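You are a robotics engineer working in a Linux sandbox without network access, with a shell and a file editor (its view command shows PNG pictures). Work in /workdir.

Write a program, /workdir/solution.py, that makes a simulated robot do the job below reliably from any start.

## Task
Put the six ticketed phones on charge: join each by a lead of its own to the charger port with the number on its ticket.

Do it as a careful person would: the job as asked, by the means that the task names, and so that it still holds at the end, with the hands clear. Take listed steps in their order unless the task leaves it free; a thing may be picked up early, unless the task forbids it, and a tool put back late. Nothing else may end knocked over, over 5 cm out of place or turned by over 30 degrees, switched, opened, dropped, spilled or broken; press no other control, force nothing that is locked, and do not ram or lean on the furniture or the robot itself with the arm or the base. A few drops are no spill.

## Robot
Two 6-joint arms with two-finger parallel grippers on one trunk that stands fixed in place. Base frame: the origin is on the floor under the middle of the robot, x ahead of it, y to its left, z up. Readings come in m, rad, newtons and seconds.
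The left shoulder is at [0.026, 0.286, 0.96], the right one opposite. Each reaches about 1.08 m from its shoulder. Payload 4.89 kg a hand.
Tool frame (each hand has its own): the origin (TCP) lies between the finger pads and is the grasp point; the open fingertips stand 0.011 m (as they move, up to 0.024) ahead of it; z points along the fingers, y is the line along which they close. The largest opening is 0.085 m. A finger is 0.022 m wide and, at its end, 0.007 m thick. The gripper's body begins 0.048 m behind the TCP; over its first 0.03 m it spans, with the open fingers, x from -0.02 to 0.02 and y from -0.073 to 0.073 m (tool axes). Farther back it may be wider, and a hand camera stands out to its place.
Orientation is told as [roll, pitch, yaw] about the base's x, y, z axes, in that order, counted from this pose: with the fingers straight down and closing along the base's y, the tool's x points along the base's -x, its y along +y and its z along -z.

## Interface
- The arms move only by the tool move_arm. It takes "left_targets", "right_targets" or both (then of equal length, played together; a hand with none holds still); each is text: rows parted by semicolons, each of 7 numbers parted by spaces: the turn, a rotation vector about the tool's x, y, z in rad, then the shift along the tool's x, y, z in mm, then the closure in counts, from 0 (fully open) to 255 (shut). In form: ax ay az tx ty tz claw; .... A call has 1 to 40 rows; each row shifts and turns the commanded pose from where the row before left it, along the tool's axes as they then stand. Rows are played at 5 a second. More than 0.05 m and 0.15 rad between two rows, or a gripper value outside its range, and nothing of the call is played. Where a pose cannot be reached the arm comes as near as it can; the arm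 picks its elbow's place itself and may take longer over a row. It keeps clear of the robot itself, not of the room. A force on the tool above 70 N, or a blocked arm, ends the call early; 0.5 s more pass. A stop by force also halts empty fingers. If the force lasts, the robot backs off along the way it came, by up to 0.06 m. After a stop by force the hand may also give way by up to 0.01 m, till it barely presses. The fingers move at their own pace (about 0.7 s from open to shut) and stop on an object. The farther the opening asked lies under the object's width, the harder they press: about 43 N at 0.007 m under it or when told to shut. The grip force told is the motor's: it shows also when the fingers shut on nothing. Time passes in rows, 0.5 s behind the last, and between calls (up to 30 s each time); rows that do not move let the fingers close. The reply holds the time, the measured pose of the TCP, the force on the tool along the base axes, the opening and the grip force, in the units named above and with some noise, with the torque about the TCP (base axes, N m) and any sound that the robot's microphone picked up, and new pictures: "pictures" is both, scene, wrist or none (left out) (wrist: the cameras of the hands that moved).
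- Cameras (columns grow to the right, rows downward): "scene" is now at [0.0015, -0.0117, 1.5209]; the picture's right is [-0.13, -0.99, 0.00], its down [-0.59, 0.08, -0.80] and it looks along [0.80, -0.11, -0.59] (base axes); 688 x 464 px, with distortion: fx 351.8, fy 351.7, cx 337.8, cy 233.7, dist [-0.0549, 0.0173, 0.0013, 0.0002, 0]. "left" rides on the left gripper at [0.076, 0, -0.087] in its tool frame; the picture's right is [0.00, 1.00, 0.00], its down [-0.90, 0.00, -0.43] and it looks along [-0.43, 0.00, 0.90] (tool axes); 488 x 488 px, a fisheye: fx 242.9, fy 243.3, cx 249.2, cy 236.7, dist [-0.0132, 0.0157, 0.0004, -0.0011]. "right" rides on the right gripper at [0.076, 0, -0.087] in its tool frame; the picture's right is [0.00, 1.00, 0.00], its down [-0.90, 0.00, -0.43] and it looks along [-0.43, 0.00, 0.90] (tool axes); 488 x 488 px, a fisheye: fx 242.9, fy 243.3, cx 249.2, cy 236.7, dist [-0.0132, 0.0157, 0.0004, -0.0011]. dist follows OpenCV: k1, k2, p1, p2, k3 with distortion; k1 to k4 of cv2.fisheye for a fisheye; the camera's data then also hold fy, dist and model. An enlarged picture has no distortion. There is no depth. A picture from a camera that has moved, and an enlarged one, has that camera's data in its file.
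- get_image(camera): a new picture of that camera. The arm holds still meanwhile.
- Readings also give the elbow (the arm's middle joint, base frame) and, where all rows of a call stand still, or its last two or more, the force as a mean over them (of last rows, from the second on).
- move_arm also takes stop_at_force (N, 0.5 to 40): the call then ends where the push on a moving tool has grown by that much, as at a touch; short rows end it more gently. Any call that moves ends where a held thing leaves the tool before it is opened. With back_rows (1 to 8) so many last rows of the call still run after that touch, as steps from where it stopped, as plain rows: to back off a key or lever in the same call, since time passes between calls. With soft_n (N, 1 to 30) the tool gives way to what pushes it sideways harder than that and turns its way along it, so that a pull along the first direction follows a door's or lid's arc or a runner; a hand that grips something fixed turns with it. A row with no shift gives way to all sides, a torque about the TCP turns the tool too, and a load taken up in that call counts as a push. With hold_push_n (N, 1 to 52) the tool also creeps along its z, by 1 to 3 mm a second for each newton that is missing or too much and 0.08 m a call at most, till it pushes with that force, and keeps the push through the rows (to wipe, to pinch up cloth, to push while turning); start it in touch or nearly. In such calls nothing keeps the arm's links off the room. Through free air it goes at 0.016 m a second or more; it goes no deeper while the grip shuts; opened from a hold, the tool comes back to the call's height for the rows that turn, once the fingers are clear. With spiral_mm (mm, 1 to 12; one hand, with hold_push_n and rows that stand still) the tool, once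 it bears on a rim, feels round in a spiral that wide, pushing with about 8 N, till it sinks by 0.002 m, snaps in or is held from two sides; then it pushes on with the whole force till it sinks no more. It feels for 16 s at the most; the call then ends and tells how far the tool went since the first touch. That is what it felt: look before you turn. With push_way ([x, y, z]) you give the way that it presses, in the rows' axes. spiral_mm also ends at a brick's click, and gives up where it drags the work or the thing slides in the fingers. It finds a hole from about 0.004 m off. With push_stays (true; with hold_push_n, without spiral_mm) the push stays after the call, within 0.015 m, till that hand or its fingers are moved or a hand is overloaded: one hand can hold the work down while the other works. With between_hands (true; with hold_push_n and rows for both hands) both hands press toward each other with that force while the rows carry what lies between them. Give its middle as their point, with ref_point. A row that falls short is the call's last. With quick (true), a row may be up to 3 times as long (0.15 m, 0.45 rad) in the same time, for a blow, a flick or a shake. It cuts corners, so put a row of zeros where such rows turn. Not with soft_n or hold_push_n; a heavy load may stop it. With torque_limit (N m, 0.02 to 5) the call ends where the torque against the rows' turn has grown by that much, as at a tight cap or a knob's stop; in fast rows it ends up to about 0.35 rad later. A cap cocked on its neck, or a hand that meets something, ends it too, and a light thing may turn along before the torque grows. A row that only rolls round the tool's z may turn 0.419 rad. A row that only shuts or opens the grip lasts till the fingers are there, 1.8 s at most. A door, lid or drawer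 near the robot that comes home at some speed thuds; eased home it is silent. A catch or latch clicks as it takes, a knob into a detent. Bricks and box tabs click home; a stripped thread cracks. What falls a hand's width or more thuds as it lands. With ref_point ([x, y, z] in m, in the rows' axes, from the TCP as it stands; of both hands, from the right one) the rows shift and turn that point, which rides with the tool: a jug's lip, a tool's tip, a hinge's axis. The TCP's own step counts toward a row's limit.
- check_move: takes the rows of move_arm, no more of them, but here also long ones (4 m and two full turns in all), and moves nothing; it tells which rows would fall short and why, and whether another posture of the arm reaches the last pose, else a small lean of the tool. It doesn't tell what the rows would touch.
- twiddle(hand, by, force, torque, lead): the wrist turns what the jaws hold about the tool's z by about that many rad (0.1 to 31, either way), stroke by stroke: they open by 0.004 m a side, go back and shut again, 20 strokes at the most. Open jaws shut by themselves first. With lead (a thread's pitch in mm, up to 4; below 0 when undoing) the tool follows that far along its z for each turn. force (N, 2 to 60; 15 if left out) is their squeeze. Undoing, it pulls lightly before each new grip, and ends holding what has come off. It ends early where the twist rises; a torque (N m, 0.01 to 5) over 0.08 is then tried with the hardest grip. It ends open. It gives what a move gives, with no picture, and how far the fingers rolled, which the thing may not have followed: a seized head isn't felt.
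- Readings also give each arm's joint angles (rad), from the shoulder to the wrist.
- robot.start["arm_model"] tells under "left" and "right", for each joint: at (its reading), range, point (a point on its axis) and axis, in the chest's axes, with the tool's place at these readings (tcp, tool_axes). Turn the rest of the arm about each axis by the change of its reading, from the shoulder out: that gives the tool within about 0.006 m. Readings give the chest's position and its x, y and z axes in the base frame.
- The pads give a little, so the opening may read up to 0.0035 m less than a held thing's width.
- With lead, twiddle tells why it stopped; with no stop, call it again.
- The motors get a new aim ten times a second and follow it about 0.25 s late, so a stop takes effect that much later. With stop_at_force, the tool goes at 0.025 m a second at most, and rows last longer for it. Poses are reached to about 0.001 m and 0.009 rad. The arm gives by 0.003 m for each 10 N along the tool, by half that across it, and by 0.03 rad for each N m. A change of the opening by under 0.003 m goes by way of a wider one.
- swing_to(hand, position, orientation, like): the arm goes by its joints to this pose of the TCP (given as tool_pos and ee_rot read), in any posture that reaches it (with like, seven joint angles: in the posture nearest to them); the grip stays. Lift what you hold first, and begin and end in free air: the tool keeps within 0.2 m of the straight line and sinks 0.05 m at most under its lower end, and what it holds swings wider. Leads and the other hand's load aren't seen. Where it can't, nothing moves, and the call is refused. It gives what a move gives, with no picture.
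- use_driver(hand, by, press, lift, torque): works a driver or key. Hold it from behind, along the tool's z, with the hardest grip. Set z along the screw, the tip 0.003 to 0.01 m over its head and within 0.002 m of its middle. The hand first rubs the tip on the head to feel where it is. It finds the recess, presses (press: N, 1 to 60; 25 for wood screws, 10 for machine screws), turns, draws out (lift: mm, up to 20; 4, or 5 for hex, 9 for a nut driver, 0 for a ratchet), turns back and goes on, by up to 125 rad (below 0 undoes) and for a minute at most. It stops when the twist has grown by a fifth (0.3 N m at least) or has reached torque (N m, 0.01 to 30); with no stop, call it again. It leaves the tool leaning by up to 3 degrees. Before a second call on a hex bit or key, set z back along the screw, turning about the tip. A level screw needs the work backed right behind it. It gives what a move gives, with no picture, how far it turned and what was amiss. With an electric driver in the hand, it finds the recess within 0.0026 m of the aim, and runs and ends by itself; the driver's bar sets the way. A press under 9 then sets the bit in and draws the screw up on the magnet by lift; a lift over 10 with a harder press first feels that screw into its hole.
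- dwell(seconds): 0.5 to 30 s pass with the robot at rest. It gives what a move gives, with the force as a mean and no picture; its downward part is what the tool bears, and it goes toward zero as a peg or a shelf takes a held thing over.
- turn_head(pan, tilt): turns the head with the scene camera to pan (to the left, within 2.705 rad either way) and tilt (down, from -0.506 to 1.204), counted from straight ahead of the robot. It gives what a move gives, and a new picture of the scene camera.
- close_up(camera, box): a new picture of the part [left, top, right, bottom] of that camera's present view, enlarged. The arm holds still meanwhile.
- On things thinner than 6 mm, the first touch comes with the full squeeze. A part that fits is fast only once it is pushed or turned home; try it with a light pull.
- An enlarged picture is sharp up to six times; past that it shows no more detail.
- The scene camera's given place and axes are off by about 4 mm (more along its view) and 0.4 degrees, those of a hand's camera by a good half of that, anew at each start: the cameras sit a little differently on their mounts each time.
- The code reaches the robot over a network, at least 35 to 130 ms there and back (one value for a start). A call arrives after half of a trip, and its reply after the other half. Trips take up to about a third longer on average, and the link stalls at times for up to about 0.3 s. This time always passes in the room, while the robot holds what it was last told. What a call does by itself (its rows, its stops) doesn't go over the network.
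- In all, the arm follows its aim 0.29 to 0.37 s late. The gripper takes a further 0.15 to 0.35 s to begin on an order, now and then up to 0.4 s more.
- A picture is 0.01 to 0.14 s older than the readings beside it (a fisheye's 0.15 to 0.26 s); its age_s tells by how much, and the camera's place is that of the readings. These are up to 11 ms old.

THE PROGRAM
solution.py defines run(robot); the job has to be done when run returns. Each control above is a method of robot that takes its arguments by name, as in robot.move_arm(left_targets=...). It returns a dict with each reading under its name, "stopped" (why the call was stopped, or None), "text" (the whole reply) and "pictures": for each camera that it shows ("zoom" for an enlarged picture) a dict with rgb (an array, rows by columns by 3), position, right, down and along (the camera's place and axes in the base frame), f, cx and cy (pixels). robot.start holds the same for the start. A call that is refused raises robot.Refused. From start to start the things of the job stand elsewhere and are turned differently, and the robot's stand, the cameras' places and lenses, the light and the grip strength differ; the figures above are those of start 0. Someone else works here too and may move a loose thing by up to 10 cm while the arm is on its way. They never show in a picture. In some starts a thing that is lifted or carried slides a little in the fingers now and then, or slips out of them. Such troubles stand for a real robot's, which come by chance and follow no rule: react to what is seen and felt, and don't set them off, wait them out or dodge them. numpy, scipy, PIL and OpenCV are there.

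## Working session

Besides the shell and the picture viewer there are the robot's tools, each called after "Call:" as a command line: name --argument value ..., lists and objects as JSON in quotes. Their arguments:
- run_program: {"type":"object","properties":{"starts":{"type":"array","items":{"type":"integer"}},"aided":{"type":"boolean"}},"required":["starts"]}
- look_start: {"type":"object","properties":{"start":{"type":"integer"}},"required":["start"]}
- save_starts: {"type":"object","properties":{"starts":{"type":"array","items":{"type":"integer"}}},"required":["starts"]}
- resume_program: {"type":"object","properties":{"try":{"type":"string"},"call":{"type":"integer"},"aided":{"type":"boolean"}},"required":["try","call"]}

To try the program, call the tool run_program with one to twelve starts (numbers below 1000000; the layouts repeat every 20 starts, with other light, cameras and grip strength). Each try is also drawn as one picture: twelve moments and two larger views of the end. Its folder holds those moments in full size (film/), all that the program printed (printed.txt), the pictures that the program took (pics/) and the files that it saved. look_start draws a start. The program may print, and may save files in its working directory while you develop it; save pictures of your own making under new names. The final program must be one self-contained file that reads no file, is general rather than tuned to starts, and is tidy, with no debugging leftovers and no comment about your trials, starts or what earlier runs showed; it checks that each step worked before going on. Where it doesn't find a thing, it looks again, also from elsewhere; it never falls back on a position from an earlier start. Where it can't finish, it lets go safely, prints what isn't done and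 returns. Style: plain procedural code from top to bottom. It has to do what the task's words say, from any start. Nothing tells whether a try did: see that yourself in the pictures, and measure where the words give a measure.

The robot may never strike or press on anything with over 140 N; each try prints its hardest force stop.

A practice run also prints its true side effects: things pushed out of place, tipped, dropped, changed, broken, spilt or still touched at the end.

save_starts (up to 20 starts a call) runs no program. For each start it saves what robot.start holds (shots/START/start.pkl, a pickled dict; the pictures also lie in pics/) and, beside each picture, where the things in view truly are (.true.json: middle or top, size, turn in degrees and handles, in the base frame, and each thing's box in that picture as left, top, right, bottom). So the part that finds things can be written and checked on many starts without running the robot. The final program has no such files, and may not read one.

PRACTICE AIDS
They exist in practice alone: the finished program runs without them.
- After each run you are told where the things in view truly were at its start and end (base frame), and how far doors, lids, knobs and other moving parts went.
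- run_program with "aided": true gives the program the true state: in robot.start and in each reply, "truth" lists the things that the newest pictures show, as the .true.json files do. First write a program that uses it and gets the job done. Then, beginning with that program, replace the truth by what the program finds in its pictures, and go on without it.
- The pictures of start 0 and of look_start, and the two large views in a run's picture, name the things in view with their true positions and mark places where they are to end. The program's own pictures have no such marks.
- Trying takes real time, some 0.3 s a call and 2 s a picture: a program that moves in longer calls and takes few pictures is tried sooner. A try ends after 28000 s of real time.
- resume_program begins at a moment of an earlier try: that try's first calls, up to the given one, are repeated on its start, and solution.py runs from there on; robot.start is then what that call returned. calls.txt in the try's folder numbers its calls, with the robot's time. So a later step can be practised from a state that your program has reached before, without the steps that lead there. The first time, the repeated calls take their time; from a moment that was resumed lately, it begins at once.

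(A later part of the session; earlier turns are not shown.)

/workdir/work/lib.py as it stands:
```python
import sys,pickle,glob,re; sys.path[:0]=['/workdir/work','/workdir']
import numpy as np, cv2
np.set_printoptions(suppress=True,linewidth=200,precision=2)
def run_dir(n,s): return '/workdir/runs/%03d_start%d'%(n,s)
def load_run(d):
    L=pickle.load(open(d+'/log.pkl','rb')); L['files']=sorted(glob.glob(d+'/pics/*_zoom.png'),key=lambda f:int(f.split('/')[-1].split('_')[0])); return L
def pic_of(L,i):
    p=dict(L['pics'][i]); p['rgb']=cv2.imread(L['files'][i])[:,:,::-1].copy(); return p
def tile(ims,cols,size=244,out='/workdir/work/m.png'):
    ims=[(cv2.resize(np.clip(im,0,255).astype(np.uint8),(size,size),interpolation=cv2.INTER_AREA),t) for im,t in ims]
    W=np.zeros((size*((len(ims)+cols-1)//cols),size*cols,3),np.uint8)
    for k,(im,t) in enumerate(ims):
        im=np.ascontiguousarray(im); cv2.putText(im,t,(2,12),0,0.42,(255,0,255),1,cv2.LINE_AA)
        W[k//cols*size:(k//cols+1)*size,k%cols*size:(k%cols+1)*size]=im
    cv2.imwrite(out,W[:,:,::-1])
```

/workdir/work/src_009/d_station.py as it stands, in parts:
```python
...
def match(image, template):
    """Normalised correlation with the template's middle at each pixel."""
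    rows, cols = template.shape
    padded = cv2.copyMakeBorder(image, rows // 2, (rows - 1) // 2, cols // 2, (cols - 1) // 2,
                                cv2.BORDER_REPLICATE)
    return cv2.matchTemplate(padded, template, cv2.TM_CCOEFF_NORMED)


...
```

Call:
run_program --starts '[21,22,23,24,25,29,33,35,36,37,39,32]'

```text
start 21: the program ran to its end; ended at 733 s after 428 calls; force stops 0; side effects: none; picture: runs/010_start21/film.png
truly, at the start (base frame, m): white charging lead middle [0.511, 0.229, 0.742]; large white plug middle [0.593, 0.163, 0.744], turned -112.0 degrees; small white plug middle [0.615, 0.219, 0.743], turned -112.0 degrees; red charging lead middle [0.471, 0.009, 0.744]; large red plug middle [0.572, 0.04, 0.744], turned -55.0 degrees; small red plug middle [0.539, 0.089, 0.743], turned -56.0 degrees; black charging lead middle [0.455, -0.006, 0.743]; large black plug middle [0.541, -0.066, 0.744], turned -105.0 degrees; small black plug middle [0.559, -0.008, 0.744], turned -107.0 degrees; blue charging lead middle [0.494, -0.143, 0.742]; large blue plug middle [0.594, -0.11, 0.744], turned -88.0 degrees; small blue plug middle [0.595, -0.17, 0.743], turned -88.0 degrees; grey charging lead middle [0.514, -0.258, 0.743]; large grey plug middle [0.605, -0.218, 0.744], turned -75.0 degrees; small grey plug middle [0.619, -0.276, 0.743], turned -75.0 degrees; green charging lead middle [0.439, -0.25, 0.742]
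truly, at the end (base frame, m): white charging lead middle [0.575, 0.081, 0.755]; large white plug middle [0.653, -0.046, 0.762], turned -90.0 degrees; small white plug middle [0.653, 0.208, 0.764], turned -90.0 degrees; red charging lead middle [0.563, 0.028, 0.751]; large red plug middle [0.653, -0.072, 0.761], turned -90.0 degrees; small red plug middle [0.653, 0.128, 0.764], turned -90.0 degrees; black charging lead middle [0.553, 0.016, 0.749]; large black plug middle [0.653, -0.02, 0.761], turned -90.0 degrees; small black plug middle [0.653, 0.047, 0.764], turned -90.0 degrees; blue charging lead middle [0.554, -0.187, 0.749]; large blue plug middle [0.653, -0.15, 0.761], turned -90.0 degrees; small blue plug middle [0.653, -0.219, 0.764], turned -90.0 degrees; grey charging lead middle [0.563, -0.195, 0.752]; large grey plug middle [0.653, -0.098, 0.761], turned -90.0 degrees; small grey plug middle [0.653, -0.298, 0.764], turned -90.0 degrees; green charging lead middle [0.574, -0.252, 0.754]

start 22: the program ran to its end; ended at 740 s after 422 calls; force stops 0; side effects: none; picture: runs/010_start22/film.png
truly, at the start (base frame, m): white charging lead middle [0.512, 0.383, 0.742]; large white plug middle [0.587, 0.308, 0.744], turned -118.0 degrees; small white plug middle [0.615, 0.362, 0.743], turned -118.0 degrees; red charging lead middle [0.51, 0.161, 0.743]; large red plug middle [0.615, 0.168, 0.744], turned -70.0 degrees; small red plug middle [0.593, 0.224, 0.743], turned -70.0 degrees; black charging lead middle [0.472, 0.124, 0.742]; large black plug middle [0.56, 0.065, 0.744], turned -107.0 degrees; small black plug middle [0.576, 0.122, 0.744], turned -107.0 degrees; blue charging lead middle [0.521, -0.025, 0.742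]; large blue plug middle [0.624, -0.01, 0.744], turned -97.0 degrees; small blue plug middle [0.616, -0.07, 0.743], turned -96.0 degrees; grey charging lead middle [0.449, -0.087, 0.743]; large grey plug middle [0.544, -0.042, 0.744], turned -86.0 degrees; small grey plug middle [0.552, -0.107, 0.743], turned -82.0 degrees; green charging lead middle [0.453, -0.3, 0.742]
truly, at the end (base frame, m): white charging lead middle [0.575, 0.181, 0.754]; large white plug middle [0.653, 0.054, 0.762], turned -90.0 degrees; small white plug middle [0.653, 0.308, 0.764], turned -90.0 degrees; red charging lead middle [0.566, 0.138, 0.752]; large red plug middle [0.653, 0.028, 0.761], turned -91.0 degrees; small red plug middle [0.653, 0.228, 0.764], turned -90.0 degrees; black charging lead middle [0.57, 0.088, 0.751]; large black plug middle [0.653, 0.08, 0.761], turned -90.0 degrees; small black plug middle [0.653, 0.147, 0.764], turned -90.0 degrees; blue charging lead middle [0.553, -0.087, 0.749]; large blue plug middle [0.653, -0.05, 0.761], turned -90.0 degrees; small blue plug middle [0.652, -0.118, 0.764], turned -90.0 degrees; grey charging lead middle [0.563, -0.098, 0.752]; large grey plug middle [0.653, 0.002, 0.761], turned -90.0 degrees; small grey plug middle [0.653, -0.198, 0.764], turned -90.0 degrees; green charging lead middle [0.574, -0.151, 0.755]

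start 23: the program ran to its end; ended at 681 s after 403 calls; force stops 0; side effects: none; picture: runs/010_start23/film.png
truly, at the start (base frame, m): white charging lead middle [0.431, 0.37, 0.742]; large white plug middle [0.525, 0.322, 0.744], turned -101.0 degrees; small white plug middle [0.535, 0.381, 0.743], turned -101.0 degrees; red charging lead middle [0.444, 0.257, 0.742]; large red plug middle [0.531, 0.197, 0.744], turned -108.0 degrees; small red plug middle [0.548, 0.255, 0.743], turned -108.0 degrees; black charging lead middle [0.501, 0.154, 0.742]; large black plug middle [0.59, 0.099, 0.744], turned -107.0 degrees; small black plug middle [0.606, 0.157, 0.743], turned -107.0 degrees; blue charging lead middle [0.518, 0.021, 0.742]; large blue plug middle [0.62, 0.049, 0.744], turned -91.0 degrees; small blue plug middle [0.617, -0.011, 0.743], turned -91.0 degrees; grey charging lead middle [0.462, -0.108, 0.742]; large grey plug middle [0.562, -0.075, 0.744], turned -88.0 degrees; small grey plug middle [0.562, -0.135, 0.743], turned -88.0 degrees; green charging lead middle [0.492, -0.245, 0.742]
truly, at the end (base frame, m): white charging lead middle [0.574, 0.231, 0.756]; large white plug middle [0.653, 0.104, 0.762], turned -90.0 degrees; small white plug middle [0.653, 0.357, 0.764], turned -90.0 degrees; red charging lead middle [0.562, 0.179, 0.751]; large red plug middle [0.652, 0.078, 0.761], turned -91.0 degrees; small red plug middle [0.653, 0.277, 0.764], turned -90.0 degrees; black charging lead middle [0.553, 0.164, 0.749]; large black plug middle [0.653, 0.13, 0.761], turned -90.0 degrees; small black plug middle [0.653, 0.198, 0.764], turned -90.0 degrees; blue charging lead middle [0.554, -0.037, 0.749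]; large blue plug middle [0.653, 0.0, 0.761], turned -90.0 degrees; small blue plug middle [0.653, -0.069, 0.764], turned -90.0 degrees; grey charging lead middle [0.563, -0.05, 0.751]; large grey plug middle [0.653, 0.052, 0.761], turned -90.0 degrees; small grey plug middle [0.653, -0.148, 0.764], turned -90.0 degrees; green charging lead middle [0.574, -0.102, 0.756]

start 24: the program ran to its end; ended at 831 s after 485 calls; force stops 0; side effects: none; picture: runs/010_start24/film.png
truly, at the start (base frame, m): white charging lead middle [0.506, 0.223, 0.74]; large white plug middle [0.607, 0.193, 0.744], turned -90.0 degrees; small white plug middle [0.606, 0.253, 0.743], turned -90.0 degrees; red charging lead middle [0.61, 0.235, 0.745]; large red plug middle [0.7, 0.181, 0.744], turned -105.0 degrees; small red plug middle [0.714, 0.24, 0.743], turned -105.0 degrees; black charging lead middle [0.57, 0.02, 0.742]; large black plug middle [0.673, 0.039, 0.744], turned -61.0 degrees; small black plug middle [0.646, 0.093, 0.743], turned -64.0 degrees; blue charging lead middle [0.593, -0.043, 0.744]; large blue plug middle [0.699, -0.029, 0.744], turned -96.0 degrees; small blue plug middle [0.686, -0.087, 0.743], turned -100.0 degrees; grey charging lead middle [0.614, -0.162, 0.742]; large grey plug middle [0.715, -0.131, 0.744], turned -89.0 degrees; small grey plug middle [0.714, -0.191, 0.743], turned -89.0 degrees; green charging lead middle [0.548, -0.315, 0.742]
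truly, at the end (base frame, m): white charging lead middle [0.675, 0.178, 0.752]; large white plug middle [0.752, 0.055, 0.763], turned -93.0 degrees; small white plug middle [0.752, 0.306, 0.764], turned -89.0 degrees; red charging lead middle [0.667, 0.137, 0.751]; large red plug middle [0.753, 0.028, 0.761], turned -90.0 degrees; small red plug middle [0.752, 0.227, 0.765], turned -90.0 degrees; black charging lead middle [0.654, 0.114, 0.749]; large black plug middle [0.753, 0.08, 0.761], turned -90.0 degrees; small black plug middle [0.753, 0.148, 0.764], turned -90.0 degrees; blue charging lead middle [0.654, -0.087, 0.749]; large blue plug middle [0.753, -0.05, 0.761], turned -90.0 degrees; small blue plug middle [0.753, -0.118, 0.764], turned -90.0 degrees; grey charging lead middle [0.663, -0.099, 0.752]; large grey plug middle [0.753, 0.002, 0.761], turned -89.0 degrees; small grey plug middle [0.753, -0.198, 0.764], turned -90.0 degrees; green charging lead middle [0.674, -0.152, 0.755]

start 25: the program ran to its end; ended at 989 s after 614 calls; force stops 0; side effects: none; picture: runs/010_start25/film.png
truly, at the start (base frame, m): white charging lead middle [0.554, 0.099, 0.742]; large white plug middle [0.659, 0.11, 0.744], turned -67.0 degrees; small white plug middle [0.635, 0.165, 0.743], turned -67.0 degrees; red charging lead middle [0.5, -0.02, 0.742]; large red plug middle [0.605, -0.003, 0.744], turned -64.0 degrees; small red plug middle [0.577, 0.05, 0.743], turned -64.0 degrees; black charging lead middle [0.518, -0.102, 0.742]; large black plug middle [0.622, -0.113, 0.744], turned -80.0 degrees; small black plug middle [0.611, -0.055, 0.743], turned -79.0 degrees; blue charging lead middle [0.544, -0.215, 0.742];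 large blue plug middle [0.631, -0.16, 0.744], turned -70.0 degrees; small blue plug middle [0.651, -0.217, 0.743], turned -70.0 degrees; grey charging lead middle [0.48, -0.299, 0.742]; large grey plug middle [0.576, -0.255, 0.744], turned -82.0 degrees; small grey plug middle [0.583, -0.315, 0.743], turned -82.0 degrees; green charging lead middle [0.473, -0.454, 0.742]
truly, at the end (base frame, m): white charging lead middle [0.625, 0.031, 0.755]; large white plug middle [0.703, -0.096, 0.762], turned -90.0 degrees; small white plug middle [0.703, 0.158, 0.764], turned -90.0 degrees; red charging lead middle [0.612, -0.021, 0.752]; large red plug middle [0.703, -0.122, 0.761], turned -91.0 degrees; small red plug middle [0.703, 0.078, 0.764], turned -90.0 degrees; black charging lead middle [0.603, -0.036, 0.749]; large black plug middle [0.703, -0.07, 0.761], turned -90.0 degrees; small black plug middle [0.702, -0.003, 0.764], turned -90.0 degrees; blue charging lead middle [0.604, -0.229, 0.749]; large blue plug middle [0.703, -0.2, 0.761], turned -90.0 degrees; small blue plug middle [0.703, -0.268, 0.764], turned -90.0 degrees; grey charging lead middle [0.613, -0.248, 0.753]; large grey plug middle [0.703, -0.148, 0.762], turned -90.0 degrees; small grey plug middle [0.703, -0.348, 0.764], turned -90.0 degrees; green charging lead middle [0.625, -0.301, 0.754]

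start 29: the program ran to its end; ended at 838 s after 478 calls; force stops 0; side effects: none; picture: runs/010_start29/film.png
truly, at the start (base frame, m): white charging lead middle [0.486, 0.343, 0.743]; large white plug middle [0.546, 0.254, 0.745], turned -129.0 degrees; small white plug middle [0.584, 0.307, 0.743], turned -127.0 degrees; red charging lead middle [0.51, 0.246, 0.742]; large red plug middle [0.605, 0.2, 0.744], turned -100.0 degrees; small red plug middle [0.614, 0.259, 0.743], turned -102.0 degrees; black charging lead middle [0.513, 0.072, 0.743]; large black plug middle [0.621, 0.037, 0.744], turned -91.0 degrees; small black plug middle [0.606, 0.102, 0.743], turned -97.0 degrees; blue charging lead middle [0.454, 0.068, 0.742]; large blue plug middle [0.559, 0.069, 0.744], turned -102.0 degrees; small blue plug middle [0.542, 0.012, 0.743], turned -105.0 degrees; grey charging lead middle [0.417, -0.094, 0.741]; large grey plug middle [0.517, -0.06, 0.744], turned -87.0 degrees; small grey plug middle [0.518, -0.12, 0.743], turned -87.0 degrees; green charging lead middle [0.467, -0.277, 0.742]
truly, at the end (base frame, m): white charging lead middle [0.575, 0.181, 0.755]; large white plug middle [0.653, 0.054, 0.763], turned -90.0 degrees; small white plug middle [0.653, 0.308, 0.764], turned -90.0 degrees; red charging lead middle [0.562, 0.128, 0.751]; large red plug middle [0.653, 0.028, 0.761], turned -90.0 degrees; small red plug middle [0.653, 0.227, 0.764], turned -90.0 degrees; black charging lead middle [0.573, 0.07, 0.75]; large black plug middle [0.653, 0.08, 0.761], turned -90.0 degrees; small black plug middle [0.653, 0.148, 0.764], turned -90.0 degrees; blue charging lead middle [0.564, -0.051, 0.75]; large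 blue plug middle [0.653, -0.05, 0.761], turned -90.0 degrees; small blue plug middle [0.653, -0.118, 0.764], turned -90.0 degrees; grey charging lead middle [0.563, -0.098, 0.751]; large grey plug middle [0.653, 0.002, 0.761], turned -90.0 degrees; small grey plug middle [0.653, -0.198, 0.764], turned -90.0 degrees; green charging lead middle [0.574, -0.151, 0.754]

start 33: the program ran to its end; ended at 1181 s after 696 calls; force stops 0; side effects: none; picture: runs/010_start33/film.png
truly, at the start (base frame, m): white charging lead middle [0.605, 0.264, 0.742]; large white plug middle [0.704, 0.265, 0.744], turned -70.0 degrees; small white plug middle [0.697, 0.326, 0.743], turned -65.0 degrees; red charging lead middle [0.605, 0.171, 0.742]; large red plug middle [0.71, 0.14, 0.744], turned -94.0 degrees; small red plug middle [0.701, 0.196, 0.743], turned -90.0 degrees; black charging lead middle [0.654, 0.024, 0.743]; large black plug middle [0.759, 0.039, 0.744], turned -65.0 degrees; small black plug middle [0.733, 0.092, 0.743], turned -62.0 degrees; blue charging lead middle [0.632, -0.04, 0.743]; large blue plug middle [0.728, -0.011, 0.745], turned -93.0 degrees; small blue plug middle [0.737, -0.069, 0.743], turned -90.0 degrees; grey charging lead middle [0.567, -0.099, 0.741]; large grey plug middle [0.66, -0.048, 0.744], turned -79.0 degrees; small grey plug middle [0.671, -0.107, 0.743], turned -78.0 degrees; green charging lead middle [0.672, -0.269, 0.742]
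truly, at the end (base frame, m): white charging lead middle [0.725, 0.181, 0.753]; large white plug middle [0.803, 0.054, 0.762], turned -90.0 degrees; small white plug middle [0.803, 0.308, 0.764], turned -90.0 degrees; red charging lead middle [0.712, 0.127, 0.75]; large red plug middle [0.803, 0.028, 0.761], turned -90.0 degrees; small red plug middle [0.802, 0.226, 0.764], turned -88.0 degrees; black charging lead middle [0.73, 0.062, 0.749]; large black plug middle [0.803, 0.08, 0.761], turned -90.0 degrees; small black plug middle [0.802, 0.147, 0.764], turned -87.0 degrees; blue charging lead middle [0.712, -0.055, 0.75]; large blue plug middle [0.803, -0.05, 0.761], turned -90.0 degrees; small blue plug middle [0.803, -0.118, 0.764], turned -90.0 degrees; grey charging lead middle [0.713, -0.099, 0.75]; large grey plug middle [0.803, 0.002, 0.761], turned -89.0 degrees; small grey plug middle [0.803, -0.198, 0.764], turned -90.0 degrees; green charging lead middle [0.724, -0.151, 0.754]

start 35: the program ran to its end; ended at 827 s after 480 calls; force stops 0; side effects: none; picture: runs/010_start35/film.png
truly, at the start (base frame, m): white charging lead middle [0.437, 0.287, 0.742]; large white plug middle [0.51, 0.211, 0.744], turned -120.0 degrees; small white plug middle [0.539, 0.263, 0.743], turned -120.0 degrees; red charging lead middle [0.469, 0.178, 0.742]; large red plug middle [0.555, 0.12, 0.744], turned -111.0 degrees; small red plug middle [0.575, 0.177, 0.743], turned -111.0 degrees; black charging lead middle [0.463, -0.007, 0.743]; large black plug middle [0.561, -0.022, 0.745], turned -77.0 degrees; small black plug middle [0.561, 0.038, 0.743], turned -82.0 degrees; blue charging lead middle [0.499, -0.088, 0.744];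 large blue plug middle [0.601, -0.063, 0.744], turned -90.0 degrees; small blue plug middle [0.597, -0.123, 0.743], turned -94.0 degrees; grey charging lead middle [0.492, -0.178, 0.742]; large grey plug middle [0.597, -0.169, 0.744], turned -102.0 degrees; small grey plug middle [0.584, -0.228, 0.743], turned -102.0 degrees; green charging lead middle [0.47, -0.348, 0.742]
truly, at the end (base frame, m): white charging lead middle [0.574, 0.131, 0.753]; large white plug middle [0.653, 0.004, 0.762], turned -90.0 degrees; small white plug middle [0.652, 0.258, 0.764], turned -90.0 degrees; red charging lead middle [0.563, 0.076, 0.751]; large red plug middle [0.653, -0.022, 0.761], turned -90.0 degrees; small red plug middle [0.653, 0.178, 0.764], turned -90.0 degrees; black charging lead middle [0.563, 0.033, 0.749]; large black plug middle [0.653, 0.03, 0.761], turned -90.0 degrees; small black plug middle [0.653, 0.098, 0.764], turned -90.0 degrees; blue charging lead middle [0.574, -0.088, 0.75]; large blue plug middle [0.653, -0.1, 0.761], turned -90.0 degrees; small blue plug middle [0.653, -0.168, 0.764], turned -90.0 degrees; grey charging lead middle [0.563, -0.148, 0.75]; large grey plug middle [0.653, -0.048, 0.761], turned -90.0 degrees; small grey plug middle [0.653, -0.247, 0.764], turned -90.0 degrees; green charging lead middle [0.574, -0.201, 0.754]

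start 36: the program ran to its end; ended at 716 s after 434 calls; force stops 0; side effects: none; picture: runs/010_start36/film.png
truly, at the start (base frame, m): white charging lead middle [0.494, 0.285, 0.742]; large white plug middle [0.556, 0.2, 0.744], turned -127.0 degrees; small white plug middle [0.592, 0.248, 0.743], turned -127.0 degrees; red charging lead middle [0.51, 0.148, 0.742]; large red plug middle [0.591, 0.08, 0.744], turned -114.0 degrees; small red plug middle [0.614, 0.135, 0.743], turned -114.0 degrees; black charging lead middle [0.49, -0.053, 0.742]; large black plug middle [0.594, -0.073, 0.744], turned -84.0 degrees; small black plug middle [0.587, -0.014, 0.743], turned -84.0 degrees; blue charging lead middle [0.521, -0.166, 0.743]; large blue plug middle [0.619, -0.127, 0.744], turned -83.0 degrees; small blue plug middle [0.623, -0.187, 0.743], turned -84.0 degrees; grey charging lead middle [0.454, -0.212, 0.742]; large grey plug middle [0.558, -0.226, 0.745], turned -115.0 degrees; small grey plug middle [0.533, -0.281, 0.743], turned -115.0 degrees; green charging lead middle [0.502, -0.347, 0.742]
truly, at the end (base frame, m): white charging lead middle [0.574, 0.08, 0.755]; large white plug middle [0.653, -0.046, 0.762], turned -90.0 degrees; small white plug middle [0.653, 0.207, 0.764], turned -90.0 degrees; red charging lead middle [0.562, 0.028, 0.751]; large red plug middle [0.653, -0.072, 0.761], turned -90.0 degrees; small red plug middle [0.653, 0.128, 0.764], turned -90.0 degrees; black charging lead middle [0.553, 0.017, 0.749]; large black plug middle [0.653, -0.02, 0.761], turned -90.0 degrees; small black plug middle [0.653, 0.048, 0.764], turned -90.0 degrees; blue charging lead middle [0.553, -0.182,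 0.749]; large blue plug middle [0.653, -0.15, 0.761], turned -90.0 degrees; small blue plug middle [0.653, -0.218, 0.764], turned -90.0 degrees; grey charging lead middle [0.563, -0.199, 0.75]; large grey plug middle [0.653, -0.098, 0.76], turned -90.0 degrees; small grey plug middle [0.653, -0.298, 0.764], turned -90.0 degrees; green charging lead middle [0.574, -0.251, 0.755]

start 37: the program ran to its end; ended at 715 s after 438 calls; force stops 0; side effects: none; picture: runs/010_start37/film.png
truly, at the start (base frame, m): white charging lead middle [0.549, 0.302, 0.742]; large white plug middle [0.65, 0.272, 0.744], turned -90.0 degrees; small white plug middle [0.649, 0.332, 0.743], turned -90.0 degrees; red charging lead middle [0.563, 0.173, 0.743]; large red plug middle [0.66, 0.095, 0.744], turned -115.0 degrees; small red plug middle [0.656, 0.194, 0.743], turned -111.0 degrees; black charging lead middle [0.612, 0.122, 0.742]; large black plug middle [0.701, 0.066, 0.744], turned -107.0 degrees; small black plug middle [0.716, 0.124, 0.743], turned -107.0 degrees; blue charging lead middle [0.584, -0.004, 0.742]; large blue plug middle [0.689, -0.002, 0.744], turned -105.0 degrees; small blue plug middle [0.672, -0.06, 0.743], turned -105.0 degrees; grey charging lead middle [0.57, -0.106, 0.742]; large grey plug middle [0.675, -0.101, 0.744], turned -104.0 degrees; small grey plug middle [0.659, -0.159, 0.743], turned -104.0 degrees; green charging lead middle [0.593, -0.334, 0.742]
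truly, at the end (base frame, m): white charging lead middle [0.674, 0.182, 0.756]; large white plug middle [0.753, 0.055, 0.762], turned -90.0 degrees; small white plug middle [0.753, 0.309, 0.764], turned -90.0 degrees; red charging lead middle [0.663, 0.129, 0.752]; large red plug middle [0.753, 0.028, 0.761], turned -90.0 degrees; small red plug middle [0.753, 0.228, 0.764], turned -90.0 degrees; black charging lead middle [0.653, 0.117, 0.749]; large black plug middle [0.753, 0.08, 0.761], turned -90.0 degrees; small black plug middle [0.753, 0.148, 0.764], turned -90.0 degrees; blue charging lead middle [0.654, -0.082, 0.749]; large blue plug middle [0.753, -0.049, 0.761], turned -90.0 degrees; small blue plug middle [0.753, -0.117, 0.764], turned -90.0 degrees; grey charging lead middle [0.663, -0.099, 0.751]; large grey plug middle [0.753, 0.002, 0.761], turned -90.0 degrees; small grey plug middle [0.753, -0.197, 0.764], turned -90.0 degrees; green charging lead middle [0.674, -0.151, 0.755]

start 39: the program ran to its end; ended at 1193 s after 697 calls; force stops 0; side effects: none; picture: runs/010_start39/film.png
truly, at the start (base frame, m): white charging lead middle [0.508, 0.212, 0.742]; large white plug middle [0.598, 0.157, 0.744], turned -104.0 degrees; small white plug middle [0.612, 0.216, 0.743], turned -105.0 degrees; red charging lead middle [0.564, 0.151, 0.743]; large red plug middle [0.64, 0.077, 0.744], turned -114.0 degrees; small red plug middle [0.663, 0.133, 0.743], turned -114.0 degrees; black charging lead middle [0.541, 0.011, 0.743]; large black plug middle [0.617, -0.046, 0.745], turned -102.0 degrees; small black plug middle [0.653, 0.003, 0.743], turned -108.0 degrees; blue charging lead middle [0.548, -0.078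, 0.743]; large blue plug middle [0.649, -0.1, 0.744], turned -118.0 degrees; small blue plug middle [0.623, -0.153, 0.743], turned -120.0 degrees; grey charging lead middle [0.472, -0.196, 0.741]; large grey plug middle [0.564, -0.145, 0.744], turned -78.0 degrees; small grey plug middle [0.576, -0.204, 0.743], turned -78.0 degrees; green charging lead middle [0.551, -0.275, 0.742]
truly, at the end (base frame, m): white charging lead middle [0.625, 0.082, 0.753]; large white plug middle [0.703, -0.046, 0.763], turned -90.0 degrees; small white plug middle [0.703, 0.208, 0.764], turned -90.0 degrees; red charging lead middle [0.613, 0.035, 0.751]; large red plug middle [0.702, -0.071, 0.761], turned -92.0 degrees; small red plug middle [0.703, 0.128, 0.764], turned -90.0 degrees; black charging lead middle [0.614, -0.017, 0.749]; large black plug middle [0.703, -0.02, 0.761], turned -90.0 degrees; small black plug middle [0.703, 0.049, 0.764], turned -90.0 degrees; blue charging lead middle [0.623, -0.14, 0.751]; large blue plug middle [0.703, -0.15, 0.761], turned -90.0 degrees; small blue plug middle [0.703, -0.218, 0.764], turned -90.0 degrees; grey charging lead middle [0.613, -0.199, 0.751]; large grey plug middle [0.703, -0.098, 0.761], turned -90.0 degrees; small grey plug middle [0.703, -0.298, 0.764], turned -90.0 degrees; green charging lead middle [0.625, -0.252, 0.754]

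start 32: the program ran to its end; ended at 840 s after 491 calls; force stops 0; side effects: none; picture: runs/010_start32/film.png
truly, at the start (base frame, m): white charging lead middle [0.516, 0.345, 0.742]; large white plug middle [0.612, 0.3, 0.744], turned -99.0 degrees; small white plug middle [0.619, 0.359, 0.743], turned -99.0 degrees; red charging lead middle [0.49, 0.178, 0.742]; large red plug middle [0.588, 0.139, 0.744], turned -95.0 degrees; small red plug middle [0.592, 0.198, 0.743], turned -95.0 degrees; black charging lead middle [0.509, 0.054, 0.742]; large black plug middle [0.61, 0.025, 0.744], turned -89.0 degrees; small black plug middle [0.609, 0.085, 0.743], turned -90.0 degrees; blue charging lead middle [0.519, -0.072, 0.745]; large blue plug middle [0.607, -0.015, 0.744], turned -75.0 degrees; small blue plug middle [0.622, -0.073, 0.743], turned -75.0 degrees; grey charging lead middle [0.448, -0.085, 0.742]; large grey plug middle [0.543, -0.041, 0.744], turned -82.0 degrees; small grey plug middle [0.551, -0.1, 0.743], turned -82.0 degrees; green charging lead middle [0.52, -0.228, 0.742]
truly, at the end (base frame, m): white charging lead middle [0.574, 0.182, 0.756]; large white plug middle [0.653, 0.054, 0.762], turned -90.0 degrees; small white plug middle [0.653, 0.308, 0.764], turned -90.0 degrees; red charging lead middle [0.562, 0.129, 0.751]; large red plug middle [0.653, 0.028, 0.761], turned -90.0 degrees; small red plug middle [0.653, 0.228, 0.764], turned -90.0 degrees; black charging lead middle [0.554, 0.117, 0.749]; large black plug middle [0.653, 0.08, 0.761], turned -90.0 degrees; small black plug middle [0.653, 0.148, 0.764], turned -90.0 degrees; blue charging lead middle [0.556, -0.098, 0.75]; large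 blue plug middle [0.652, -0.051, 0.762], turned -86.0 degrees; small blue plug middle [0.653, -0.118, 0.764], turned -90.0 degrees; grey charging lead middle [0.563, -0.099, 0.752]; large grey plug middle [0.653, 0.002, 0.761], turned -90.0 degrees; small grey plug middle [0.653, -0.198, 0.764], turned -90.0 degrees; green charging lead middle [0.573, -0.15, 0.756]
```

```bash
cd /workdir && rm -rf work/src_009 && cp -r src work/src_010 && cat > work/odd.py <<'EOF'
# odd.py RUN [starts]: prints only what is out of the ordinary
import sys,glob,re
run=int(sys.argv[1]); starts=sys.argv[2:] or sorted((d.split('start')[-1] for d in glob.glob('/workdir/runs/%03d_start*'%run)),key=int)
for s in starts:
    L=open('/workdir/runs/%03d_start%s/log.txt'%(run,s)).read().split('\n')
    out=[];t=0;g=0;n=0;snaps=0
    for l in L:
        if l.startswith('  mv'):
            t=float(l.split()[2])
            if 'stopped' in l: out.append('%d STOP%s'%(t,'!' if '70 N' in l else ''))
            h=re.findall(r"heard: ([^']*)",l)
            snaps+= h==['snap']
            if h and h!=['snap']: out.append('%d %s'%(t,h))
        elif l.startswith('GRIP'):
            g+=1
            if not re.search(r't1 c\d cov0',l): out.append('%d %s'%(t,re.sub(r'\s+',' ',l[5:])))
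            last=l
        elif l.startswith('opening'):
            o=float(l.split()[1])
            if not(11.9<o<13.2 or 15.5<o<16.5): out.append('o%.1f'%o)
        elif l.startswith('SEAT'):
            m=re.match(r'SEAT (\d+) (\w+) (\w+) (\S+) \[\s*(\S+)\s+(\S+?)\s*\] (\S+)',l)
            sc,x,tu=float(m[4]),float(m[5])+(m[3]=='small'),float(m[7])
            if sc<0.7 or x>1.3 or abs(tu)>4: out.append('%d %s'%(t,l))
        elif l.startswith(('search','UNCOVER','DRAW','LINED','SLIP','INHAND!','REFUSED')): out.append('%d %s'%(t,re.sub(r'\s+',' ',l)[:60]))
        elif l.startswith('gap'): n+=1
    print('==',s,'grips',g,'pushes',n//2,'snaps',snaps); print(' | '.join(out))
EOF
python3 work/odd.py 10
```

```text
== 21 grips 25 pushes 12 snaps 12
173 STOP | 192 STOP | 203 STOP | 272 STOP | 319 STOP | 337 STOP | 361 STOP | 369 STOP | 373 LINED UP 373.50 | 642 STOP | 711 SEAT 77 black small 0.81 [-2.75 -0.4 ] 4.58 | o6.2
== 22 grips 24 pushes 12 snaps 12
193 STOP | 282 grey large right [-115.38 -58.66] 0.59 s-5 l4 t0 c16 cov0 | 353 LINED UP 353.20 | 682 SEAT 68 blue small 0.84 [-1.18  0.13] -4.58 | o5.4 | 716 SEAT 76 black small 0.85 [-2.77 -0.87] 5.35 | o6.0
== 23 grips 24 pushes 12 snaps 12
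100 STOP | 124 STOP | 172 STOP | 215 STOP | 275 red large left [-133.52 131.84] -0.34 s-5 l4 t0 c18 cov0 | 314 STOP | 341 LINED UP 341.60 | 350 STOP | 445 STOP
== 24 grips 29 pushes 12 snaps 12
103 STOP | 125 STOP | 221 STOP | 289 STOP | 308 STOP | 344 STOP | 367 STOP | 392 LINED UP 392.60 | 600 white small left [-71.7 250.62] 0.95 s-29 l1 t0 c57 cov0 | 609 STOP | o3.4 | 622 STOP | o13.5 | 672 white large left [-58.85 265.68] 1.33 s-20 l1 t0 c20 cov1 | 682 STOP | 812 SEAT 90 white small 0.96 [-0.09  1.15] 5.35 | o5.7
== 25 grips 38 pushes 12 snaps 12
120 STOP | 202 grey large right [-135.82 -119.5 ] 0.43 s-5 l4 t0 c19 cov0 | 263 STOP | 324 green large right [-165.62 -244.69] 0.48 s-29 l1 t0 c36 cov1 | 327 UNCOVER green large grey [-131.64 -248.45 1.8 ] 0.31 -5.36 | o2.1 | 347 green large right [-165.82 -243.71] 0.60 s-3 l1 t1 c10 cov0 | 363 STOP | 372 grey small right [ -34.36 -234.26] 0.48 s14 l1 t0 c26 cov0 | 377 STOP | o0.0 | 384 grey small right [ -34.03 -234.68] 0.48 s14 l1 t0 c44 cov0 | 387 UNCOVER grey small green [ -69.02 -305.75 1.8 ] 0.31 -14.97 | o5.7 | 422 STOP | 431 grey small right [ -34.54 -234.66] 0.48 s14 l1 t0 c44 cov0 | 433 UNCOVER grey small green [ -73.88 -303.24 1.8 ] 0.31 -15.08 | o2.9 | 477 grey small right [ -34.11 -234.53] 0.48 s14 l1 t0 c48 cov0 | 480 UNCOVER grey small green [ -70.88 -302.24 1.8 ] 0.31 -15.17 | 486 STOP | o2.6 | 516 STOP | 520 LINED UP 520.10 | 667 grey small right [ -34.21 -234.53] 0.48 s15 l1 t0 c47 cov0 | 673 STOP | 675 STOP | o0.0 | 679 grey small right [ -34.17 -234.12] 0.47 s15 l1 t0 c68 cov0 | 683 STOP | 686 grey small right [ -34.36 -234.3 ] 0.47 s6 l1 t0 c70 cov0 | 691 STOP | 694 grey small right [ -33.97 -234.17] 0.47 s15 l1 t0 c88 cov0 | 697 DRAW grey small [ -66.69 -189.74 1.8 ] 0.52 | o5.4 | 715 grey small right [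 -34.18 -234.38] 0.47 s15 l1 t0 c26 cov0 | 720 STOP | o0.0 | 725 grey small right [ -34.76 -233.39] 0.46 s15 l1 t0 c44 cov0 | 733 STOP | 740 STOP | 948 SEAT 116 black small 0.80 [-2.69 -0.9 ] 4.58 | o6.3 | 963 SEAT 117 black small 0.85 [-2.45 -0.58] 6.88 | o6.1
== 29 grips 28 pushes 12 snaps 12
125 STOP | 202 STOP | 255 STOP | 314 STOP | 368 white large left [-109.5 210.66] -0.78 s-5 l4 t0 c16 cov0 | 399 STOP | 408 STOP | 432 STOP | 457 STOP | 461 LINED UP 461.60 | 812 SEAT 82 white large 0.99 [1.5 0.5] -0.76 | o6.2
== 32 grips 29 pushes 12 snaps 12
79 STOP | 215 STOP | 223 STOP | 246 STOP | 271 STOP | 307 grey large right [-98.61 -83.53] 0.59 s-5 l4 t0 c17 cov0 | 380 grey large right [ -51.87 -187.81] -0.21 s-25 l1 t0 c22 cov0 | o6.3 | 419 STOP | 423 LINED UP 423.40 | 483 STOP | 487 blue small right [ -44.21 -124.19] 0.38 s-18 l1 t0 c18 cov0 | 730 STOP | 779 SEAT 75 green small 0.87 [-1.91  1.17] -6.88 | o6.0 | 805 SEAT 81 grey large 0.78 [ 1.57 -0.54] 3.06 | o5.8
== 33 grips 44 pushes 16 snaps 12
101 STOP | 170 STOP | 212 STOP | 224 STOP | 235 grey large right [-155.16 -55.78] 0.74 s-5 l4 t0 c17 cov0 | 253 STOP | 314 STOP | 326 blue large left [-50.56 32.58] 0.82 s-5 l4 t0 c18 cov0 | 403 grey large right [ -72.18 -157.03] -0.32 s-3 l1 t1 c11 cov0 | 418 STOP | 472 STOP | 532 STOP | 540 STOP | 623 LINED UP 623.80 | 653 search black large | 660 black large left [-18.37 156.97] 0.75 s-29 l1 t0 c76 cov0 | 663 UNCOVER black large red [-80.06 174.64 1.8 ] 0.10 13.95 | o2.5 | 676 STOP | 685 black large left [-18.03 156.86] 0.74 s-29 l1 t0 c76 cov0 | 690 DRAW black large [-54.84 119.27 1.8 ] 0.52 | 696 STOP | 779 blue small right [ -32.53 -136.63] -0.47 s-5 l1 t1 c22 cov0 | 785 STOP | 788 blue small right [ -32.97 -136.31] -0.47 s12 l1 t0 c22 cov0 | 793 STOP | 797 blue small right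 [ -32.83 -136.32] -0.47 s-25 l1 t0 c22 cov0 | o6.1 | 844 STOP | 864 red small left [-41.04 214.46] -0.17 s-8 l4 t0 c17 cov0 | 870 STOP | 874 red small left [-43.07 210.07] -0.17 s-20 l1 t0 c26 cov0 | 879 STOP | 882 red small left [-43.03 202.29] -0.27 s17 l1 t0 c23 cov0 | 891 STOP | 925 red large left [-26.25 236.72] 0.31 s-25 l1 t0 c28 cov0 | 930 STOP | o6.0 | 984 STOP | 1138 SEAT 112 grey small 0.85 [-1.62 -0.78] 4.58 | o5.8
== 35 grips 27 pushes 12 snaps 12
77 STOP | 169 STOP | 179 STOP | 297 STOP | 309 white large left [-153.23 246.46] -0.52 s-10 l1 t1 c14 cov0 | 315 STOP | 373 STOP | 401 LINED UP 401.90 | o15.5 | 486 STOP | 772 SEAT 82 black small 0.84 [-2.12 -0.83] 6.11 | o6.2 | 788 SEAT 83 black small 0.88 [-1.68  0.04] 4.58 | 792 SEAT 85 white small 0.86 [-0.6  -0.74] 5.35 | o5.5 | 809 SEAT 86 white small 0.84 [-0.51 -0.4 ] 6.88 | o5.6 | 824 SEAT 87 white small 0.91 [0.53 0.51] 0.76
== 36 grips 23 pushes 14 snaps 12
75 STOP | 88 STOP | 241 STOP | 285 STOP | 318 STOP | 323 LINED UP 323.50 | 513 STOP | 693 SEAT 75 white small 0.87 [-1.09 -0.09] 4.58 | o5.6
== 37 grips 25 pushes 12 snaps 12
134 STOP | 206 STOP | 227 STOP | 294 red large left [-100.4 79.38] -0.60 s-5 l4 t0 c16 cov0 | 362 LINED UP 362.70 | 694 SEAT 78 black small 0.88 [-2.29 -0.51] 5.35 | o6.2
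== 39 grips 38 pushes 12 snaps 12
66 STOP | 132 STOP | 183 white large left [-116.38 240.67] -0.19 s-5 l4 t0 c16 cov0 | 198 STOP | 226 STOP | 263 STOP | 284 grey large right [-150.79 -59.84] 0.21 s-5 l4 t0 c17 cov0 | 289 STOP | 310 blue small right [-89.36 -68.18] -0.48 s-5 l4 t0 c17 cov0 | 325 STOP | 333 blue large right [ -23.9 -160.58] -0.38 s-29 l1 t0 c173 cov0 | 335 UNCOVER blue large grey [ -62.93 -174.26 1.8 ] -0.10 -8.44 | 341 STOP | o5.8 | 348 STOP | 358 blue large right [ -23.93 -160.97] -0.38 s3 l1 t0 c31 cov0 | 363 STOP | 366 STOP | 407 search grey large | 410 search grey large | 414 search grey large | 424 search grey large | 426 search grey large | 430 search grey large | 434 search grey large | 438 search grey large | 442 search grey large | 452 DRAW grey large [ -97.61 -194.3 1.8 ] -0.52 | 458 STOP | o1.5 | 478 STOP | 493 STOP | 517 STOP | 565 STOP | 591 STOP | 599 STOP | 608 search grey large | 611 search grey large | 615 search grey large | 625 search grey large | 628 search grey large | 632 search grey large | 635 search grey large | 640 search grey large | 643 search grey large | 654 DRAW grey large [ -95.09 -195.2 1.8 ] -0.52 | 660 STOP | o1.8 | 682 STOP | 686 LINED UP 686.10 | 702 STOP | 724 STOP | 732 STOP | 792 STOP | 796 blue large right [-19.75 -97.89] -0.91 s-10 l4 t0 c16 cov0 | 801 STOP | 804 blue large right [-20.15 -98.1 ] -0.91 s-18 l1 t0 c18 cov0 | 810 STOP | 904 grey small right [ -43.59 -213.08] 0.01 s-21 l1 t0 c25 cov0 | 912 STOP | o6.5 | 922 STOP | 926 search grey small | 928 search grey small | 931 search grey small | 935 search grey small | 938 search grey small | 942 search grey small | 944 search grey small | 946 search grey small | 949 search grey small | 957 DRAW grey small [ -95.04 -196.3 1.8 ] 0.31 | 963 STOP | o2.9 | 1012 STOP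 | 1104 STOP | 1169 SEAT 137 black small 0.80 [-2.39  1.52] -4.58 | o5.8
```

```bash
cd /workdir/work && cat > show.py <<'EOF'
# show.py RUN START kinds(comma)|all [first last [cols size]] ; first/last = picture index, or with a 't' prefix robot time
from lib import *
d=run_dir(int(sys.argv[1]),int(sys.argv[2])); L=load_run(d); kinds=sys.argv[3].split(',')
T=[float(l.split()[1]) for l in open(d+'/calls.txt') if 'close_up' in l]
args=sys.argv[4:]+['0','999','7','244'][len(sys.argv)-4:]
a,b=[int(np.searchsorted(T,float(x[1:]))) if x[0]=='t' else int(x) for x in args[:2]]; cols,size=int(args[2]),int(args[3])
ims=[];done=set()
for e in L['events']:
    if (e[0] in kinds or kinds==['all']) and isinstance(e[1],int) and a<=e[1]<=b and e[1] not in done:
        done.add(e[1]); ims.append((pic_of(L,e[1])['rgb'],'%d t%d %s %s'%(e[1],T[e[1]],e[0],' '.join(x for x in e[2:4] if isinstance(x,str)))))
tile(ims,cols,size); print(len(ims))
EOF
python3 show.py 10 25 wide,close t290 t750 7 215
```

```text
40
```

View /workdir/work/m.png

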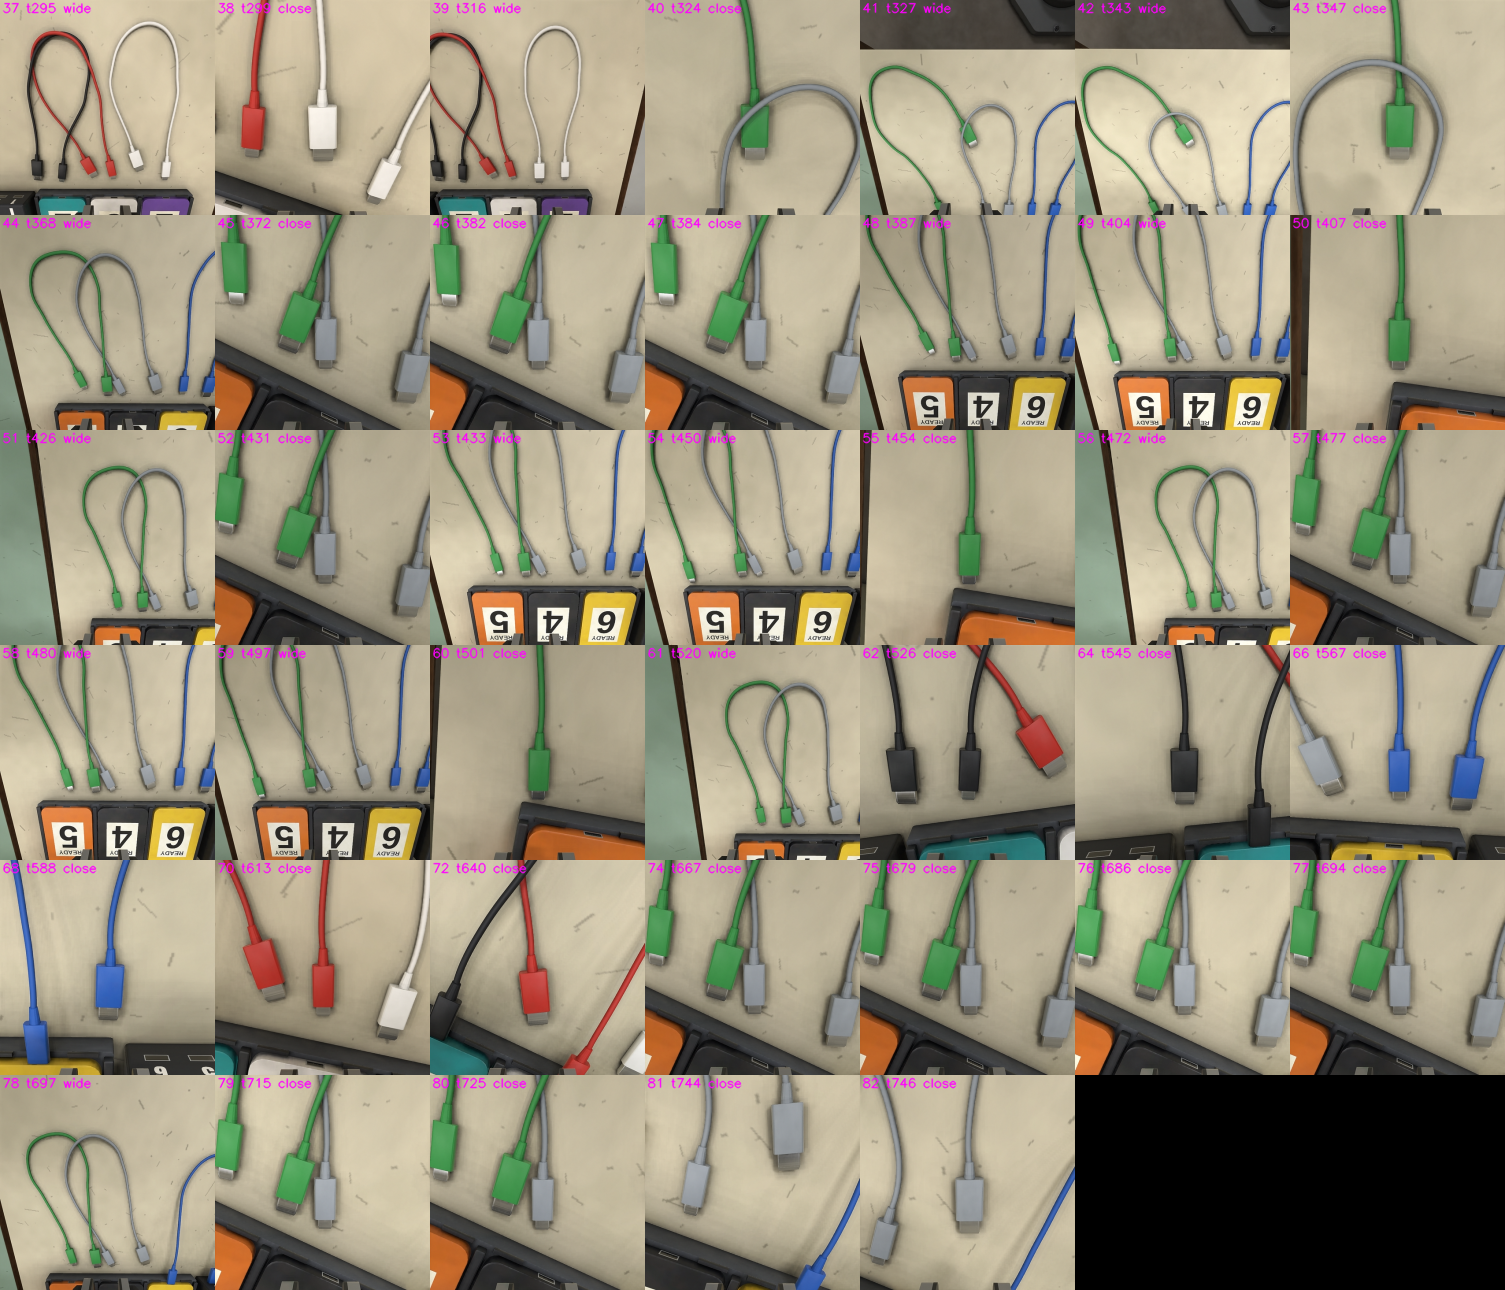

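```bash
cd /workdir/work && python3 show.py 10 39 wide,close t270 t1000 8 190
```

```text
76
```

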